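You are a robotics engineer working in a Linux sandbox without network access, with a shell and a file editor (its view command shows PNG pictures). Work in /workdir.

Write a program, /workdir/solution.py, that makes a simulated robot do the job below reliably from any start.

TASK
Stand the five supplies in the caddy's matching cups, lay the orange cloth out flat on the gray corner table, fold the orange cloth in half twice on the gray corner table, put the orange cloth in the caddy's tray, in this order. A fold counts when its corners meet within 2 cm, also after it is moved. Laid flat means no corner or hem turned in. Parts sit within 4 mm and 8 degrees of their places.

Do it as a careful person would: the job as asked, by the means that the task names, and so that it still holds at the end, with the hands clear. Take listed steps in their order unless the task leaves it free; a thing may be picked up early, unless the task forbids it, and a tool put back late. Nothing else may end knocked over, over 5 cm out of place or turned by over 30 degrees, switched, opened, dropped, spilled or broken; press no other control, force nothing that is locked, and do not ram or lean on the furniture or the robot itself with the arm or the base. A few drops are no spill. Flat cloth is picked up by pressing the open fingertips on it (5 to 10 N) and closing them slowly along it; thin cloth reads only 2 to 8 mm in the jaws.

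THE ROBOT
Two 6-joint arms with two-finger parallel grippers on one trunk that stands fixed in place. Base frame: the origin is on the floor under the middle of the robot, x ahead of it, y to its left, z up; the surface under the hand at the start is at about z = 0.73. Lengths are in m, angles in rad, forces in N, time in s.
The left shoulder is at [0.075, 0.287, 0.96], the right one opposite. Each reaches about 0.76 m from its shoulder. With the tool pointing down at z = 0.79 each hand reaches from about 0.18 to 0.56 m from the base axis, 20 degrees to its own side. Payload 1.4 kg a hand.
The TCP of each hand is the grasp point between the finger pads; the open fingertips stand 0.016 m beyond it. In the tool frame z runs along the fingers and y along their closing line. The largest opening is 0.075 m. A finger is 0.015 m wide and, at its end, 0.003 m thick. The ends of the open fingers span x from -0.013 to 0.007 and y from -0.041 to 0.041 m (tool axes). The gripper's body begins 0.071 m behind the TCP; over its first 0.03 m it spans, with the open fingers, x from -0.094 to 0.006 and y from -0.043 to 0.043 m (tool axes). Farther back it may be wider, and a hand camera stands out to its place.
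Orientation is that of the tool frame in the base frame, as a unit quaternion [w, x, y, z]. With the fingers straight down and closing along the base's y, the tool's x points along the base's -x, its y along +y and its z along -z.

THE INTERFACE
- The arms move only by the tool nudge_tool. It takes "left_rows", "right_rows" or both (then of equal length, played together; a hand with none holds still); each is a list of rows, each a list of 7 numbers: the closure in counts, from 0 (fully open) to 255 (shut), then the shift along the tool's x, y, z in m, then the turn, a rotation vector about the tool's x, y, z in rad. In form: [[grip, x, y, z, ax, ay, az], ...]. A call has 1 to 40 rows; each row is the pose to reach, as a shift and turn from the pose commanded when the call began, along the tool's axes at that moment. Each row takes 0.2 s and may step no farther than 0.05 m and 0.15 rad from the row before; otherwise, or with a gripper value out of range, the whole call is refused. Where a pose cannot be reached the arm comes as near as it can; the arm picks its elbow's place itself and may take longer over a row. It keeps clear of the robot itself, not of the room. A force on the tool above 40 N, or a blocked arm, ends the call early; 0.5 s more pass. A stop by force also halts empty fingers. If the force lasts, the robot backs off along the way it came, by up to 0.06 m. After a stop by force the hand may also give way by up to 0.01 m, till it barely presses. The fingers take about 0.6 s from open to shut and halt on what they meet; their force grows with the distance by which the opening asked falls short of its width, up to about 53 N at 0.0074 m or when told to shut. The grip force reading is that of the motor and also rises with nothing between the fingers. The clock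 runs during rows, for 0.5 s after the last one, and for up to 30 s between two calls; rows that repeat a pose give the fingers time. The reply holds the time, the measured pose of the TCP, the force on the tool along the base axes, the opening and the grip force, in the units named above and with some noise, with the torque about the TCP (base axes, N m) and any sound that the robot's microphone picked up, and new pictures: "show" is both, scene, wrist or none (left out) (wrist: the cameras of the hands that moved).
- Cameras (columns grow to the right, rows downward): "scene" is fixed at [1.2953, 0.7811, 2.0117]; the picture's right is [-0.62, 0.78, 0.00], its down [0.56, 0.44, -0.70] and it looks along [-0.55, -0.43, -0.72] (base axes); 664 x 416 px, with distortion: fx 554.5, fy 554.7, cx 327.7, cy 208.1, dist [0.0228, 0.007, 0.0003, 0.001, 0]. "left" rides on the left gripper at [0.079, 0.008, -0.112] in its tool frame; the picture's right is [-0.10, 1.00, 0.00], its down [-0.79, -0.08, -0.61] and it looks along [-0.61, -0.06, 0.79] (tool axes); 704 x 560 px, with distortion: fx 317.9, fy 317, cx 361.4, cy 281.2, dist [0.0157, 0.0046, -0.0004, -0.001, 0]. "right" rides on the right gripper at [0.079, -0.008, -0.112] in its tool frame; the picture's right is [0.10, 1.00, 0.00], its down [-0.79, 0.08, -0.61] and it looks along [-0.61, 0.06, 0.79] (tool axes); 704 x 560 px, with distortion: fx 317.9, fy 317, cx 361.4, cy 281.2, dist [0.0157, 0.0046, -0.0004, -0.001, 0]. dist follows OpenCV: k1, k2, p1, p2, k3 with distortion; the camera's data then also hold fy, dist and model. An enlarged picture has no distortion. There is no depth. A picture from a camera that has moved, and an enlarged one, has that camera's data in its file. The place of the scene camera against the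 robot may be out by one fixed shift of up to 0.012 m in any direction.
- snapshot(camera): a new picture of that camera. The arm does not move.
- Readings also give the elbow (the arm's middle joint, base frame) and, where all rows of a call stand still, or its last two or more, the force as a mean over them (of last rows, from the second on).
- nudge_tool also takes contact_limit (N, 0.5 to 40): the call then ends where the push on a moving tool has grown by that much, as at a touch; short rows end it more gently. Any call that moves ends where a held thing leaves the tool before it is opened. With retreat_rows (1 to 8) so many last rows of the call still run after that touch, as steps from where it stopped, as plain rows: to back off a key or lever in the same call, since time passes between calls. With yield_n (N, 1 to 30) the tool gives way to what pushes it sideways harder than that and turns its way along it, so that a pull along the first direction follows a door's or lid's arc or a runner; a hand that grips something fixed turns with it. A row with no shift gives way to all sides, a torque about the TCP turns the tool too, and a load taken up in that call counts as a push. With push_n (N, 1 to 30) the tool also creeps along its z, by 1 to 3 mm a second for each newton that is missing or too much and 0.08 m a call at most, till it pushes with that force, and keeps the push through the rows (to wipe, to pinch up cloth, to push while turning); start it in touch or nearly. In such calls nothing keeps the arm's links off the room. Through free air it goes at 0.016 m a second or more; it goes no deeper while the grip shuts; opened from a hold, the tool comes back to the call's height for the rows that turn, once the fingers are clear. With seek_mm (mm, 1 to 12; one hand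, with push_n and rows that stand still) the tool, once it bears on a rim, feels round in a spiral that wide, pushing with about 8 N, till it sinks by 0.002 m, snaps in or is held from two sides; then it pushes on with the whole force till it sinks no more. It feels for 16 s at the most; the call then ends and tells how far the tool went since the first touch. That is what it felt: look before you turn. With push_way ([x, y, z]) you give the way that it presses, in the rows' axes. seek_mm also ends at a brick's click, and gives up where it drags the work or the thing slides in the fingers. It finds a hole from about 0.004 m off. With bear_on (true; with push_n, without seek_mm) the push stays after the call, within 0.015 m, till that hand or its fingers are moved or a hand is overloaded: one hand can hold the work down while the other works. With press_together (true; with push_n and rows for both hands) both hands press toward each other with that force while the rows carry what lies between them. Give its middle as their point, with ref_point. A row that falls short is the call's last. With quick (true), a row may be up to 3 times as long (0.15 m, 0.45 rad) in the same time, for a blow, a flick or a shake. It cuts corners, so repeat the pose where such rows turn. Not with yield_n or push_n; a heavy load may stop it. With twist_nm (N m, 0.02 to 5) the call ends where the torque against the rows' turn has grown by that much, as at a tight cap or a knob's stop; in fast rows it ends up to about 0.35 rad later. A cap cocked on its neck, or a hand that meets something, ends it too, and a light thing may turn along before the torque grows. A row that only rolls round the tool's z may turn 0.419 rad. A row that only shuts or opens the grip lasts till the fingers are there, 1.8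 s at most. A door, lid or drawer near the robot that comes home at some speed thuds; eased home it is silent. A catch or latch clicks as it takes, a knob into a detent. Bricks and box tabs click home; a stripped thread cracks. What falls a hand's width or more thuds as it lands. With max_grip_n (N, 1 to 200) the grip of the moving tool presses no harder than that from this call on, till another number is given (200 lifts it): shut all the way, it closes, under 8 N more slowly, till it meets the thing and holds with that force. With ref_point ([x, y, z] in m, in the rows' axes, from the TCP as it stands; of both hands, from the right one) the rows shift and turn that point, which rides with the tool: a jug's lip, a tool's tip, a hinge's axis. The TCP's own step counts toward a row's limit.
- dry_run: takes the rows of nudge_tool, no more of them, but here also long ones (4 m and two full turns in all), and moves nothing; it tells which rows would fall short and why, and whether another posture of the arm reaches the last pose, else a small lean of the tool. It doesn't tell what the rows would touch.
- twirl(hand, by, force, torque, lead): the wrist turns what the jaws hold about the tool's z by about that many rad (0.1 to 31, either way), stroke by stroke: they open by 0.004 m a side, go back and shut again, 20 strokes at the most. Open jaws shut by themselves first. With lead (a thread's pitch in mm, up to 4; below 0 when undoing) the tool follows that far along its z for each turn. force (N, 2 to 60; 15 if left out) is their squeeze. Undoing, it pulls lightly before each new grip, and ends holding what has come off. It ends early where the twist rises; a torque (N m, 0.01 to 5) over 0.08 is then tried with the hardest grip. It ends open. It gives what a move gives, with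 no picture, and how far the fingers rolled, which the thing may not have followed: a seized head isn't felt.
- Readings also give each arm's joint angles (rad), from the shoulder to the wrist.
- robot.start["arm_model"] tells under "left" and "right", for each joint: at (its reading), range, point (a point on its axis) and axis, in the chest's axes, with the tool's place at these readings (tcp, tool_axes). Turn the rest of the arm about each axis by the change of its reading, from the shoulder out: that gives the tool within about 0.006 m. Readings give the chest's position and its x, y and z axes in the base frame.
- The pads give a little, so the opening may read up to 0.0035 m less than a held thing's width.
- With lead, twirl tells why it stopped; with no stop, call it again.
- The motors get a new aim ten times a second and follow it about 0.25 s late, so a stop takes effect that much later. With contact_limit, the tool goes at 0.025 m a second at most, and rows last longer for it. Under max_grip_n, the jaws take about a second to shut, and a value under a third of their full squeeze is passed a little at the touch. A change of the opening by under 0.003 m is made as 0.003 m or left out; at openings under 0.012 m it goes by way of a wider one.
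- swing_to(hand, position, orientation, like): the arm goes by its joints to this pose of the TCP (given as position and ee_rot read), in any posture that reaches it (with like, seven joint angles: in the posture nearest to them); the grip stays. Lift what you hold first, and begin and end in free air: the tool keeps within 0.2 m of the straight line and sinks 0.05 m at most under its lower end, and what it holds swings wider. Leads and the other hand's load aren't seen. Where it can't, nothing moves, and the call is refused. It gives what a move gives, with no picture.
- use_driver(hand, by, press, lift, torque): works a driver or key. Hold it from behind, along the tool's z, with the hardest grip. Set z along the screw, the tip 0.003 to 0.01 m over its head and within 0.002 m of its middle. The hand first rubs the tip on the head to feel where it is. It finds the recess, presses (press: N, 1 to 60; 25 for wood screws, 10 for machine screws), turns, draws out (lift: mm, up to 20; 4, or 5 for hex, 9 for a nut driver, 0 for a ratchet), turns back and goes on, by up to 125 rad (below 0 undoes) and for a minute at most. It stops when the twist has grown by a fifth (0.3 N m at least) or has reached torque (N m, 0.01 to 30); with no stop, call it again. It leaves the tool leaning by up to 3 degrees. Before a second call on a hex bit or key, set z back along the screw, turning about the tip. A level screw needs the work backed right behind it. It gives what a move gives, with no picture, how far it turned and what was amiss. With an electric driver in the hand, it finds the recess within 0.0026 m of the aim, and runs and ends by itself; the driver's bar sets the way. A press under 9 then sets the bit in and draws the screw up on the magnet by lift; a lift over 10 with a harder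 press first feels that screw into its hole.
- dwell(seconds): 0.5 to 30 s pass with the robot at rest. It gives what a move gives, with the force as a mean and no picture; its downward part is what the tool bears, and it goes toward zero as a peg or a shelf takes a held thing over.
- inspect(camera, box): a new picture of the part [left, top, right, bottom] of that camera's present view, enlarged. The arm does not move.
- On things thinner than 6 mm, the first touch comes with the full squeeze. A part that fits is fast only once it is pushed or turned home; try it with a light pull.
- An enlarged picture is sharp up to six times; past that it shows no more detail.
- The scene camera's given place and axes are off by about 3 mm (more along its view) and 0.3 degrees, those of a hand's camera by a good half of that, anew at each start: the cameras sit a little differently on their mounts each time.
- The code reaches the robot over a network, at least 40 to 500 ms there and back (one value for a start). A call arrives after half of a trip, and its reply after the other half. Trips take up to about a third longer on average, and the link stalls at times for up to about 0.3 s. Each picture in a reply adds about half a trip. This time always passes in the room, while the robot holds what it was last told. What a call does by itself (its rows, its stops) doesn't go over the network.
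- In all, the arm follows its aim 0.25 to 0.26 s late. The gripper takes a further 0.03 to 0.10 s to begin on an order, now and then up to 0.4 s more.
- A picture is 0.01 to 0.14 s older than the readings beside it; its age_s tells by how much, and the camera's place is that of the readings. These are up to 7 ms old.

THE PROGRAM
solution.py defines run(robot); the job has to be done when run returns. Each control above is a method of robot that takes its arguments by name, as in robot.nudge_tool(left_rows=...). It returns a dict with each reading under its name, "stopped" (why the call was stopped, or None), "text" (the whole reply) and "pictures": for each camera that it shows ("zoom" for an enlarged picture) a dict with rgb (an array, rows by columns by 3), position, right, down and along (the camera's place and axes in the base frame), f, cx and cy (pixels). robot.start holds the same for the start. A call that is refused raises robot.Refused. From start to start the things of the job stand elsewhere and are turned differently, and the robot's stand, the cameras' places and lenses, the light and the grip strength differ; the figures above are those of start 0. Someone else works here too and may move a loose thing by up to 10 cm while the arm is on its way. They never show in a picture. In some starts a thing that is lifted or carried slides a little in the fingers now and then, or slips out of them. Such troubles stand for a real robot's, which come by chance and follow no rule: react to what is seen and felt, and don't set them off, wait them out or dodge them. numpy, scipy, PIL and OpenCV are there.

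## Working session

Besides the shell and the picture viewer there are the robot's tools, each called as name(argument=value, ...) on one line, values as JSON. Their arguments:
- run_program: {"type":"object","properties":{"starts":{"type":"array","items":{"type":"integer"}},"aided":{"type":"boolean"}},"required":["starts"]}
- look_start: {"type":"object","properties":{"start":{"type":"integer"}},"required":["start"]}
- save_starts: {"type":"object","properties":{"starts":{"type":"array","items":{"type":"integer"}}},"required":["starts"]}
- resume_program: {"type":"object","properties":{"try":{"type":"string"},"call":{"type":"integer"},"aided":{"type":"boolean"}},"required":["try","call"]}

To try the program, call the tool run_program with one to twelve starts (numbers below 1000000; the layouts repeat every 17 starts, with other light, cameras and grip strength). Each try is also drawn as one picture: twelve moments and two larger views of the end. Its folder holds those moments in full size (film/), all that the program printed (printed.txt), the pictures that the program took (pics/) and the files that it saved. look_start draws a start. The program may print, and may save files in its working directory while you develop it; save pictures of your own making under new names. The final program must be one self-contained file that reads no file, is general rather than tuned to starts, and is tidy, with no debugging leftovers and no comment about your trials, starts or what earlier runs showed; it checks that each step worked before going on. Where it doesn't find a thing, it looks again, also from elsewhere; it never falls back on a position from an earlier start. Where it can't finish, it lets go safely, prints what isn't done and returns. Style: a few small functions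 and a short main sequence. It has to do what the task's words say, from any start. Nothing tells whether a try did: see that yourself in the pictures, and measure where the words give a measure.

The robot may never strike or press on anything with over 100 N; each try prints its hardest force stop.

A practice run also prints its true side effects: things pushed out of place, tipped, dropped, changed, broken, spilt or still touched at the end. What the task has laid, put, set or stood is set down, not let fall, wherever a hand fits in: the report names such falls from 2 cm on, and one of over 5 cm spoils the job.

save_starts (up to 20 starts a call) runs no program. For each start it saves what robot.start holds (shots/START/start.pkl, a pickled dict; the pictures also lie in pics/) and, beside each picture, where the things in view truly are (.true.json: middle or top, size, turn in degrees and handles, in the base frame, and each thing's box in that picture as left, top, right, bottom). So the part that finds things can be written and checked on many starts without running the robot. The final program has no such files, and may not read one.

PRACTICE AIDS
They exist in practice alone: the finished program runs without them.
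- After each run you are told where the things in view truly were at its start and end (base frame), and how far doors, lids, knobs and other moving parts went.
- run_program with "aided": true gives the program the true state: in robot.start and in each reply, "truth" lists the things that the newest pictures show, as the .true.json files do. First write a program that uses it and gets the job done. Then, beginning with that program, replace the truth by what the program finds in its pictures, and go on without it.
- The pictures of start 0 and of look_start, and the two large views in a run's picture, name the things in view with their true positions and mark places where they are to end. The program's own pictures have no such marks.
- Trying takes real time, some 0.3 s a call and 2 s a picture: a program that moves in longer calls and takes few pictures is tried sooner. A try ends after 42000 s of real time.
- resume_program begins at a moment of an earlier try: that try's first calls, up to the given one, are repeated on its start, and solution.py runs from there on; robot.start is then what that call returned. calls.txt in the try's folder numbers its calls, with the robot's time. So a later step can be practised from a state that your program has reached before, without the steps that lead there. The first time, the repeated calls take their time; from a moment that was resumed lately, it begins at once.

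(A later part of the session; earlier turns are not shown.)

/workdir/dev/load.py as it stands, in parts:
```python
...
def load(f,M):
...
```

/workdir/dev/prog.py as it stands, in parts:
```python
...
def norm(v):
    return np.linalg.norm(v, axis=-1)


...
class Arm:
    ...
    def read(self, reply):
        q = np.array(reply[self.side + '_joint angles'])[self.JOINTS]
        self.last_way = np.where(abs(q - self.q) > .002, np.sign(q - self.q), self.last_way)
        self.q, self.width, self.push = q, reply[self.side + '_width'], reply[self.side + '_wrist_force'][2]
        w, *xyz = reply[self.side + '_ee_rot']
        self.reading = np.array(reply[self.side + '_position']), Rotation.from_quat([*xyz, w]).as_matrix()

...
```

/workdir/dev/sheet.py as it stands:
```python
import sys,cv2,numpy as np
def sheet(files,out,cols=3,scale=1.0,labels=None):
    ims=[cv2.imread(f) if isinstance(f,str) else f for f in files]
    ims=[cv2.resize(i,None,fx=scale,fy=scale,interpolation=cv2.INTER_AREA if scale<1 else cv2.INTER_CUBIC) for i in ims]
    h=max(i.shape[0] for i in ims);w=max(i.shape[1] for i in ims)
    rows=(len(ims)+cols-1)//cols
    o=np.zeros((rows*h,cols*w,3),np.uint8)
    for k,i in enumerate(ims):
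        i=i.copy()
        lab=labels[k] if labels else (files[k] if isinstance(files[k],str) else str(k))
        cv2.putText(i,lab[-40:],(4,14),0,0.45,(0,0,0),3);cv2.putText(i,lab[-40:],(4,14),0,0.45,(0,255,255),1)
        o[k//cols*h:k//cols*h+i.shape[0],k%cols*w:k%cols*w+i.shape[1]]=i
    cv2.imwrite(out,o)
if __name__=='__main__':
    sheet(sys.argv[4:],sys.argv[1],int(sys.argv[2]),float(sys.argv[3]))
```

```bash
cd /workdir; for s in 0 18 36 54 72 90 108 126 144 162 180 198; do echo == $s; cat runs/021_start$s/log.txt | grep -v -e '_up ' -e ' slid ' -e turned -e 'again' -e tray -e ' two ' | awk '/fold2 =/{print; exit} {print}' | cut -d' ' -f2- | cut -c1-200; done
```

```text
== 0
closing 7 opening 50
 centre (-6,296,-18) (-1,302,15)
 pinch [6,10] [[-1,0,0],[-2,0,3]] [4.0,6.9] [2.3,2.1] span 268
fold1_hang [[-35,7,8],[-2,3,2]] top 199 [2.3,2.1]
fold1_down [[13,0,2],[-7,-1,1]] top 22 [2.3,2.1]
fold1 [[13,0,2],[-7,0,0]] top 23 [24.8,25.2]
strip [[0,-10,2],[0,6,1]] top 15 [24.8,0.0]
 centre (-6,289,-5) (2,299,21)
 pinch [12,14] [[0,-5,0],[3,3,3]] [14.3,13.9] [1.7,9.2] span 120
fold2_hang =169 [[12,82,35],[31,-73,-26],[-42,-66,-28],[0,59,19]] z 29 top 198 [1.7,9.2]
fold2_down =158 [[28,69,0],[24,-89,0],[-45,-45,0],[-8,65,0]] z 1 top 41 [1.7,9.2]
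fold2 =156 [[27,68,0],[26,-88,0],[-45,-45,0],[-9,65,0]] z 1 top 42 [25.4,24.8]
== 18
closing 25 opening 50
 centre (0,303,-22) (-4,305,20)
 pinch [8,13] [[0,0,-2],[0,0,4]] [2.7,2.4] [2.4,2.2] span 266
fold1_hang [[-32,11,1],[0,6,2]] top 198 [2.4,2.2]
fold1_down [[-19,8,0],[-4,10,0]] top 25 [2.4,2.2]
fold1 [[-26,8,0],[-4,11,0]] top 18 [24.6,25.4]
strip [[7,26,0],[13,3,0]] top 16 [24.6,0.0]
 centre (-3,292,0) (0,297,21)
 pinch [16,16] [[1,-1,-2],[-1,0,2]] [3.0,2.7] [2.4,2.4] span 116
fold2_hang =161 [[21,79,31],[4,-57,-32],[-26,-65,-26],[1,43,28]] z 33 top 198 [2.4,2.4]
fold2_down =164 [[33,85,0],[-27,-63,0],[-23,-70,1],[18,50,0]] z 1 top 31 [2.4,2.4]
fold2 =164 [[35,84,0],[-28,-62,-1],[-24,-70,1],[18,49,-1]] z 2 top 31 [24.6,24.8]
== 36
closing 200 opening 50
 centre (-3,306,-14) (-7,312,19)
 pinch [9,12] [[0,0,1],[0,2,5]] [2.1,2.6] [2.1,2.6] span 277
fold1_hang [[0,5,1],[-4,6,-2]] top 197 [2.1,2.6]
fold1_down [[-9,8,1],[-6,9,0]] top 26 [2.1,2.6]
fold1 [[-9,8,1],[-6,9,0]] top 16 [25.2,24.7]
strip [[7,10,1],[8,6,1]] top 16 [25.2,0.0]
 centre (-11,313,9) (-6,312,17)
 pinch [15,16] [[-2,0,0],[0,0,2]] [2.3,8.6] [2.1,3.4] span 115
fold2_hang =57 [[24,20,4],[17,8,3],[-21,-16,-6],[-21,-12,1]] z 58 top 202 [2.1,3.4]
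fold2_down =81 [[39,20,0],[29,6,0],[-34,-17,0],[-33,-10,0]] z 1 top 27 [2.3,3.4]
fold2 =84 [[38,21,0],[29,7,0],[-37,-17,0],[-30,-10,0]] z 1 top 27 [25.2,25.2]
== 54
closing 7 opening 57
 centre (-4,306,-6) (10,306,17)
 pinch [13,11] [[1,2,7],[1,0,4]] [11.2,2.5] [2.5,2.5] span 260
fold1_hang [[-6,7,-21],[-3,14,-16]] top 203 [2.5,2.5]
fold1_down [[-38,10,0],[-21,13,0]] top 25 [2.5,2.5]
fold1 [[-39,11,0],[-20,14,0]] top 30 [25.1,25.1]
strip [[10,41,0],[13,21,0]] top 30 [25.1,0.0]
 centre (9,268,21) (4,301,24)
 pinch [18,13] [[0,-2,4],[4,1,4]] [49.0,13.3] [0.0,8.7] span 120
fold2_hang =230 [[-41,43,34],[158,-22,-29],[-50,-18,-29],[-66,-3,23]] z 30 top 201 [0.0,8.4]
fold2_down =218 [[-6,58,-5],[120,-78,15],[-89,-18,-5],[-25,39,-5]] z 6 top 54 [0.0,8.4]
fold2 =219 [[-7,58,-5],[120,-78,16],[-90,-19,-5],[-25,39,-4]] z 6 top 54 [25.1,25.4]
== 72
closing 25 opening 57
 centre (-1,305,-13) (-6,308,16)
 pinch [10,7] [[1,2,3],[0,1,4]] [2.9,2.3] [2.6,1.8] span 266
fold1_hang [[-2,7,-2],[-5,9,1]] top 193 [2.6,1.8]
fold1_down [[-11,9,2],[-8,11,0]] top 25 [2.6,1.8]
fold1 [[-11,9,2],[-8,11,0]] top 24 [25.2,24.7]
strip [[7,11,2],[12,6,0]] top 23 [25.2,0.0]
 centre (-9,291,15) (-2,301,21)
 pinch [15,15] [[1,1,1],[-1,-1,0]] [2.3,3.1] [1.8,2.9] span 107
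fold2_hang =62 [[9,23,11],[5,6,7],[-7,-26,-25],[-7,-3,8]] z 60 top 212 [1.8,2.9]
fold2_down =71 [[19,24,-1],[7,9,1],[-26,-32,-2],[2,-1,1]] z 3 top 34 [1.8,2.9]
fold2 =71 [[18,25,-1],[6,9,1],[-26,-32,-2],[1,-2,1]] z 3 top 30 [25.0,25.5]
== 90
closing 200 opening 57
 centre (3,301,-15) (3,304,14)
 pinch [12,13] [[0,1,1],[0,0,5]] [2.8,2.2] [2.8,2.2] span 269
fold1_hang [[0,8,-1],[-4,9,0]] top 194 [2.8,2.2]
fold1_down [[5,5,2],[-23,6,0]] top 21 [2.8,2.2]
fold1 [[4,3,2],[-24,6,0]] top 27 [24.4,25.2]
strip [[5,-3,2],[5,23,0]] top 28 [24.4,0.0]
 centre (-11,296,12) (4,305,22)
 pinch [14,17] [[0,-2,2],[0,1,5]] [8.7,3.4] [3.4,3.4] span 96
fold2_hang =80 [[-5,36,21],[4,19,9],[-1,-31,-24],[2,-24,-7]] z 60 top 203 [3.4,3.4]
fold2_down =92 [[24,43,-1],[9,16,2],[-23,-37,-1],[-10,-23,1]] z 2 top 32 [3.4,3.4]
fold2 =90 [[25,42,-1],[10,15,2],[-23,-36,-2],[-11,-22,0]] z 3 top 31 [25.2,24.9]
== 108
closing 7 opening 50
 centre (1,300,-17) (-3,305,13)
 pinch [7,11] [[-1,-2,2],[-2,-1,1]] [2.4,8.2] [2.0,2.4] span 266
fold1_hang [[1,10,-6],[-3,11,1]] top 197 [2.0,2.4]
fold1_down [[-10,13,1],[-3,13,0]] top 28 [2.0,2.4]
fold1 [[-11,13,1],[-3,14,0]] top 29 [24.5,25.5]
strip [[11,13,0],[15,1,0]] top 29 [24.5,0.0]
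 centre None (5,294,27)
 pinch [13,13] [[0,0,0],[-2,2,0]] [10.5,16.0] [1.4,3.1] span 98
fold2_hang =80 [[25,37,17],[7,-28,-5],[-18,-19,-21],[-12,9,10]] z 66 top 218 [1.4,3.1]
fold2_down =104 [[40,51,0],[1,-20,0],[-28,-29,0],[-12,-1,0]] z 1 top 44 [1.4,3.1]
fold2 =108 [[42,52,0],[3,-19,0],[-29,-29,0],[-16,-2,0]] z 1 top 42 [25.5,25.2]
== 126
closing 25 opening 50
 centre (1,304,-15) (1,304,19)
 pinch [6,12] [[-1,-2,2],[-1,0,4]] [2.3,2.6] [2.0,2.3] span 268
fold1_hang [[-26,1,0],[-3,2,-2]] top 194 [2.0,2.3]
fold1_down [[-2,4,2],[-9,5,0]] top 22 [2.0,2.3]
fold1 [[-3,4,1],[-10,5,0]] top 13 [24.9,24.6]
strip [[5,4,1],[5,9,0]] top 13 [24.9,0.0]
 centre (-1,310,3) (2,304,24)
 pinch [14,16] [[1,2,0],[-1,1,3]] [2.3,3.8] [2.3,3.2] span 102
fold2_hang =67 [[26,19,0],[19,3,-3],[-8,-16,-5],[-37,-7,8]] z 60 top 199 [2.0,3.2]
fold2_down =21 [[7,7,0],[7,-12,-2],[-14,-3,-1],[1,8,2]] z 3 top 30 [2.3,3.2]
fold2 =25 [[7,8,0],[8,-11,-1],[-15,-4,0],[0,8,2]] z 2 top 37 [25.2,25.5]
== 144
closing 200 opening 50
 centre (1,305,-11) (1,307,17)
 pinch [11,12] [[0,1,4],[0,0,3]] [2.3,2.3] [2.3,2.3] span 269
fold1_hang [[-10,13,-19],[-2,15,0]] top 195 [2.3,2.3]
fold1_down [[-40,15,0],[-5,18,0]] top 18 [2.3,2.3]
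fold1 [[-45,18,0],[-4,21,0]] top 27 [25.1,25.5]
strip [[16,45,0],[22,3,0]] top 27 [25.1,0.0]
 centre (-4,299,14) (0,302,23)
 pinch [15,15] [[0,1,3],[-2,0,3]] [17.1,17.1] STOP [13,12] [3.4,3.8] [3.4,3.4] span 112
fold2_hang =59 [[20,13,-3],[6,3,12],[-18,-28,-22],[-9,12,14]] z 54 top 199 [3.4,3.4]
fold2_down =54 [[9,16,-1],[8,8,1],[-25,-26,-2],[7,3,2]] z 3 top 27 [3.4,3.4]
fold2 =53 [[9,16,-1],[9,8,1],[-24,-26,-2],[8,4,1]] z 3 top 28 [25.5,25.1]
== 162
closing 7 opening 57
 centre (2,299,-14) (2,300,11)
 pinch [9,11] [[-2,-2,0],[0,2,2]] [2.8,2.5] [2.1,2.3] span 268
fold1_hang [[-1,-6,0],[-4,-2,-13]] top 195 [2.1,2.3]
fold1_down [[-1,-5,2],[-18,-3,0]] top 20 [2.1,2.3]
fold1 [[-2,-5,2],[-20,-3,0]] top 18 [25.1,24.8]
strip [[-4,2,2],[-2,21,0]] top 15 [25.1,0.0]
 centre (-2,298,7) (1,298,23)
 pinch [16,15] [[1,2,0],[-1,1,3]] [8.5,14.5] [2.5,3.9] span 106
fold2_hang =63 [[11,34,21],[2,4,-5],[-2,-21,-9],[-12,-15,-8]] z 62 top 206 [2.5,3.9]
fold2_down =58 [[26,34,0],[-5,-11,0],[-8,-13,0],[-14,-9,0]] z 1 top 35 [2.5,3.9]
fold2 =59 [[28,33,0],[-5,-12,-1],[-8,-14,0],[-14,-9,1]] z 2 top 30 [25.3,25.3]
== 180
closing 25 opening 57
 centre (-2,301,-14) (-1,301,15)
 pinch [11,12] [[0,2,3],[-1,1,3]] [3.1,3.1] [2.9,2.4] span 266
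fold1_hang [[-5,3,-16],[-4,4,-16]] top 196 [2.9,2.4]
fold1_down [[-20,4,0],[-21,4,0]] top 22 [2.6,2.4]
fold1 [[-27,6,0],[-23,5,0]] top 29 [24.7,25.4]
strip [[4,28,0],[6,23,0]] top 28 [24.7,0.0]
 centre (11,261,6) (1,297,22)
 pinch [14,16] [[-1,0,3],[-1,-1,2]] [3.8,3.8] [2.9,3.4] span 106
fold2_hang =58 [[-1,23,18],[7,-11,6],[7,-15,-26],[-13,4,3]] z 60 top 207 [2.9,3.4]
fold2_down =70 [[22,26,0],[12,-16,0],[-27,-24,1],[-7,15,0]] z 1 top 32 [2.9,3.4]
MOVE fell short
fold2 =68 [[21,26,0],[13,-16,0],[-27,-23,1],[-8,15,0]] z 1 top 32 [25.2,25.0]
== 198
closing 200 opening 57
 centre (-4,298,-16) (-4,307,17)
 pinch [10,13] [[1,2,2],[0,1,4]] [2.6,2.0] [2.6,2.0] span 266
fold1_hang [[-24,7,-3],[-32,8,-4]] top 195 [2.6,2.0]
fold1_down [[0,7,2],[-12,8,0]] top 23 [2.6,1.8]
fold1 [[3,6,2],[-13,8,0]] top 22 [24.8,24.8]
strip [[8,-1,2],[8,12,0]] top 22 [24.8,0.0]
 centre (-9,298,16) (1,310,21)
 pinch [16,13] [[2,-1,1],[2,3,3]] [2.4,8.8] [2.4,8.6] span 108
fold2_hang =167 [[32,78,38],[-3,-36,-28],[-19,-68,-27],[-9,26,18]] z 29 top 201 [2.4,8.4]
fold2_down =188 [[18,96,-9],[-10,-43,-9],[-9,-87,26],[1,35,-9]] z 10 top 36 [2.4,8.4]
fold2 =188 [[19,96,-7],[-8,-42,-7],[-12,-88,21],[2,35,-7]] z 8 top 33 [24.8,25.2]
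```

```bash
cd /workdir; ls runs/021_start36/z*; python dev/sheet.py dev/s1.png 5 .55 $(for s in 18 36 72 90 126 162; do ls runs/021_start$s/z*_{strip,fold2_up,fold2_hang,fold2_down,fold2}.jpg | sort; done)
```

```text
runs/021_start36/z01_fold1_up.jpg
runs/021_start36/z02_fold1_hang.jpg
runs/021_start36/z03_fold1_down.jpg
runs/021_start36/z04_fold1.jpg
runs/021_start36/z05_strip.jpg
runs/021_start36/z06_fold2_up.jpg
runs/021_start36/z07_fold2_hang.jpg
runs/021_start36/z08_fold2_down.jpg
runs/021_start36/z09_fold2.jpg
runs/021_start36/z10_again_up.jpg
runs/021_start36/z11_again_hang.jpg
runs/021_start36/z12_again_down.jpg
runs/021_start36/z13_again.jpg
runs/021_start36/z14_tray_up.jpg
runs/021_start36/z15_tray_hang.jpg
runs/021_start36/z16_tray_down.jpg
runs/021_start36/z17_tray.jpg
```

View /workdir/dev/s1.png

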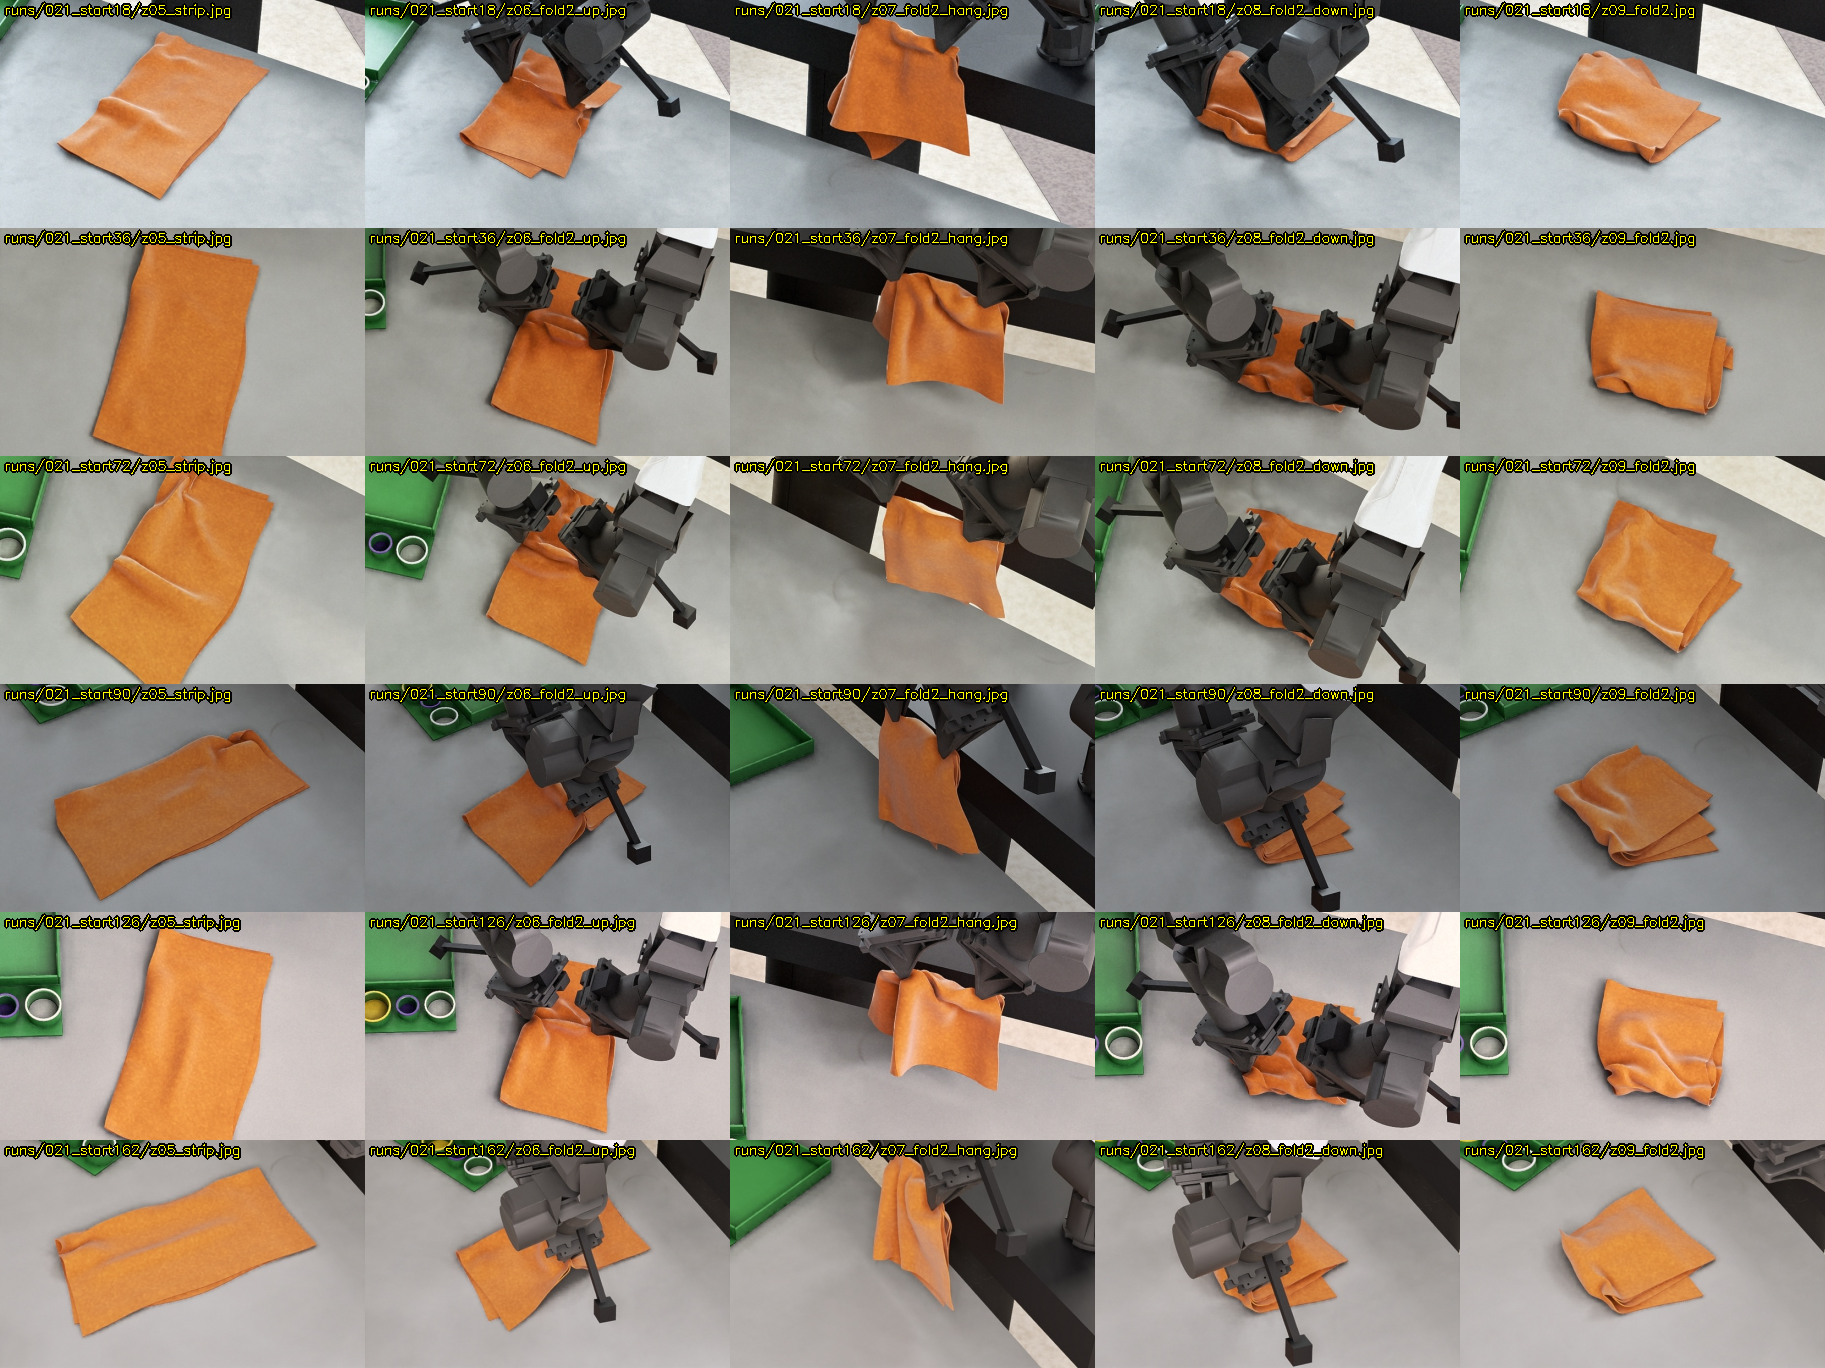

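```bash
cd /workdir
cat dev/load.py | head -30; for s in 36 72 90 126 144 162 180; do echo == $s; grep -E ' (fold2|again|tray)(_hang)? ' runs/021_start$s/log.txt | cut -d' ' -f2- | cut -c1-110; done
cat > dev/y1.py <<'E'
import pickle,re,sys,numpy as np
for s in (0,18,36,54,72,90,108,126,144,162,180,198):
    d=f'runs/021_start{s}/'; V=[]; f=open(d+'views.pkl','rb')
    while 1:
        try: v=pickle.load(f); V.append((v['t'],[t for t in v['truth'] or [] if 'cloth' in t['name']]))
        except EOFError: break
    T=[l for l in open(d+'trace.txt') if 'max_grip_n' in l]; L=open(d+'trace.txt').read().split('\n'); out=[]; last=-99
    for l in T:
        t=float(l.split()[1])
        if t-last<25: continue
        last=t; p=L[int(l.split()[0])-2]; P=[np.array(list(map(float,x.split()))) for x in re.findall(r'\| [lr] \[([^\]]*)\]',p)]
        C=np.array([v for v in V if v[0]<t and v[1]][-1][1][0]['own_corners'])
        if len(out)==0: a=(C[2]+C[3]-C[0]-C[1]); a/=np.linalg.norm(a); out.append([round(1e3*(P[1]-(C[1]+C[2])/2)@a),round(1e3*(P[0]-(C[0]+C[3])/2)@a)])
        elif len(out)==1: a=(C[0]+C[3]-C[2]-C[1]); a/=np.linalg.norm(a); n=np.cross([0,0,1],a); out.append([[round(1e3*(q-C.mean(0))@u) for u in(a,n)] for q in P[::-1]])
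    print(s,out)
E
python dev/y1.py
```

```text
import pickle,glob,cv2,numpy as np
def load(f,M):
    out=[]
    with open(f,'rb') as h:
        while True:
            try: e=pickle.load(h)
            except EOFError: break
            a=M.Arm.__new__(M.Arm); a.__dict__=e['view']['arm']; v=M.View.__new__(M.View); v.__dict__=e['view']; v.arm=a; e['view']=v; out.append(e)
            if 'jpg' in e: v.rgb=cv2.imdecode(e.pop('jpg'),1); v.whole=cv2.imdecode(e.pop('whole'),0); v.maps={}; v.free=v.without([]).free
            if 'whole' not in v.__dict__: v.whole=np.uint8(v.rgb.max(2)>0); v.hand=[v.pixels(p) for p in M.hand_parts(a.width)[:5]]
    return out
NAMES=dict(white='alcohol bottle',purple='glue stick',yellow='grease jar',red='needle tube',blue='oil bottle')
def truth(es):
    T={}
    for e in es: T.update({t['name']:t for t in e['truth'] or []})
    return T
== 36
fold2_hang =57 [[24,20,4],[17,8,3],[-21,-16,-6],[-21,-12,1]] z 58 top 202 [2.1,3.4]
fold2 =84 [[38,21,0],[29,7,0],[-37,-17,0],[-30,-10,0]] z 1 top 27 [25.2,25.2]
again 12 0.25
again_hang =84 [[36,22,0],[28,7,0],[-38,-19,0],[-25,-9,1]] z 1 top 23 [0.0,0.0]
again =84 [[36,22,0],[28,7,0],[-38,-19,0],[-25,-9,1]] z 1 top 23 [24.7,25.0]
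tray 12 0.25
tray_hang =84 [[34,23,0],[27,8,0],[-37,-21,0],[-24,-9,0]] z 1 top 22 [0.0,0.0]
tray =84 [[34,23,0],[27,8,0],[-37,-21,0],[-24,-9,0]] z 1 top 22 [25.0,25.0]
== 72
fold2_hang =62 [[9,23,11],[5,6,7],[-7,-26,-25],[-7,-3,8]] z 60 top 212 [1.8,2.9]
fold2 =71 [[18,25,-1],[6,9,1],[-26,-32,-2],[1,-2,1]] z 3 top 30 [25.0,25.5]
again 0 0.1
again_hang =76 [[21,28,16],[3,8,4],[-11,-26,-28],[-12,-9,7]] z 63 top 208 [0.0,2.9]
again =78 [[27,26,-1],[4,0,0],[-33,-25,1],[3,-2,0]] z 2 top 32 [25.0,24.7]
tray 0 0.1
tray_hang =80 [[22,33,17],[-5,2,3],[-7,-26,-28],[-8,-8,7]] z 91 top 242 [0.0,2.9]
tray =74 [[-26,24,20],[-3,3,-6],[31,-15,-6],[-1,-11,-6]] z 11 top 50 [25.0,25.0]
== 90
fold2_hang =80 [[-5,36,21],[4,19,9],[-1,-31,-24],[2,-24,-7]] z 60 top 203 [3.4,3.4]
fold2 =90 [[25,42,-1],[10,15,2],[-23,-36,-2],[-11,-22,0]] z 3 top 31 [25.2,24.9]
again 12 0.1
again_hang =83 [[22,33,19],[14,6,5],[-20,-26,-21],[-14,-12,-2]] z 68 top 211 [9.8,3.9]
again =77 [[24,32,-1],[7,4,1],[-27,-26,-2],[-4,-9,2]] z 3 top 34 [24.6,25.5]
tray 12 0.1
tray_hang =44 [[9,20,-3],[5,7,-1],[9,-18,-11],[-21,-7,15]] z 88 top 243 [3.1,3.4]
tray =47 [[0,26,0],[2,8,0],[6,-21,0],[-10,-13,0]] z 5 top 35 [24.9,24.6]
== 126
fold2_hang =67 [[26,19,0],[19,3,-3],[-8,-16,-5],[-37,-7,8]] z 60 top 199 [2.0,3.2]
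fold2 =25 [[7,8,0],[8,-11,-1],[-15,-4,0],[0,8,2]] z 2 top 37 [25.2,25.5]
again 20 0.25
again_hang =40 [[22,-13,-7],[-8,11,2],[-12,7,0],[-3,-4,4]] z 55 top 193 [1.4,2.0]
again =25 [[8,16,-2],[-1,-6,-2],[-6,-5,0],[-1,-6,2]] z 5 top 40 [24.6,25.2]
tray 20 0.25
tray_hang =25 [[8,16,-2],[-1,-6,-2],[-6,-5,0],[-1,-6,2]] z 5 top 40 [0.0,0.0]
tray =25 [[8,16,-2],[-1,-6,-2],[-6,-5,0],[-1,-6,2]] z 5 top 40 [24.9,24.9]
== 144
fold2_hang =59 [[20,13,-3],[6,3,12],[-18,-28,-22],[-9,12,14]] z 54 top 199 [3.4,3.4]
fold2 =53 [[9,16,-1],[9,8,1],[-24,-26,-2],[8,4,1]] z 3 top 28 [25.5,25.1]
again 0 0.1
again_hang =71 [[3,19,-5],[2,14,2],[-7,-36,-29],[3,2,31]] z 61 top 205 [3.0,3.4]
again =84 [[-1,18,-2],[-1,10,2],[-27,-45,0],[29,18,2]] z 3 top 32 [25.5,24.7]
tray 0 0.1
tray_hang =125 [[0,25,-3],[3,-6,-22],[1,-60,-26],[-3,40,50]] z 90 top 247 [7.6,7.6]
tray =100 [[14,34,0],[29,-18,0],[4,-51,0],[-45,37,0]] z 5 top 36 [24.7,24.7]
== 162
fold2_hang =63 [[11,34,21],[2,4,-5],[-2,-21,-9],[-12,-15,-8]] z 62 top 206 [2.5,3.9]
fold2 =59 [[28,33,0],[-5,-12,-1],[-8,-14,0],[-14,-9,1]] z 2 top 30 [25.3,25.3]
again 12 0.1
again_hang =54 [[-5,27,29],[7,-5,-11],[-1,-8,-13],[-2,-12,-6]] z 62 top 207 [2.3,3.5]
again =63 [[20,39,-1],[14,-19,-2],[-21,-10,-1],[-14,-8,4]] z 3 top 38 [25.3,25.1]
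tray 12 0.1
tray_hang =59 [[-26,24,23],[19,-4,-4],[0,-7,-19],[7,-14,0]] z 95 top 243 [3.0,3.2]
tray =39 [[-16,21,-4],[13,3,10],[9,-8,-3],[-4,-17,-4]] z 9 top 40 [25.1,25.3]
== 180
fold2_hang =58 [[-1,23,18],[7,-11,6],[7,-15,-26],[-13,4,3]] z 60 top 207 [2.9,3.4]
fold2 =68 [[21,26,0],[13,-16,0],[-27,-23,1],[-8,15,0]] z 1 top 32 [25.2,25.0]
again 12 0.25
again_hang =206 [[-54,81,45],[75,-58,-36],[44,-59,-37],[-66,36,29]] z 38 top 209 [1.9,2.2]
again =239 [[-54,105,0],[95,-82,4],[39,-77,-1],[-79,55,-1]] z 2 top 45 [24.7,25.0]
tray 12 0.25
tray_hang =239 [[-54,105,0],[95,-82,4],[39,-77,-1],[-79,55,-1]] z 2 top 45 [0.0,0.0]
tray =239 [[-54,105,0],[95,-82,4],[39,-77,-1],[-79,55,-1]] z 2 top 45 [25.0,25.0]
0 [[-8, 2], [[-11, -139], [7, -3]]]
18 [[3, 5], [[-5, -135], [9, 0]]]
36 [[-4, -4], [[-19, -147], [-1, -12]]]
54 [[-6, 9], [[2, -140], [9, 0]]]
72 [[1, 2], [[-16, -140], [3, -18]]]
90 [[-2, 2], [[-17, -133], [1, -14]]]
108 [[-2, -3], [[-10, -132], [4, -15]]]
126 [[1, 3], [[-6, -143], [-1, -18]]]
144 [[0, -1], [[-13, -142], [3, -9]]]
162 [[-4, 0], [[-8, -134], [-5, -9]]]
180 [[-3, 1], [[6, -123], [2, 0]]]
198 [[-1, 0], [[-12, -140], [5, -13]]]
```

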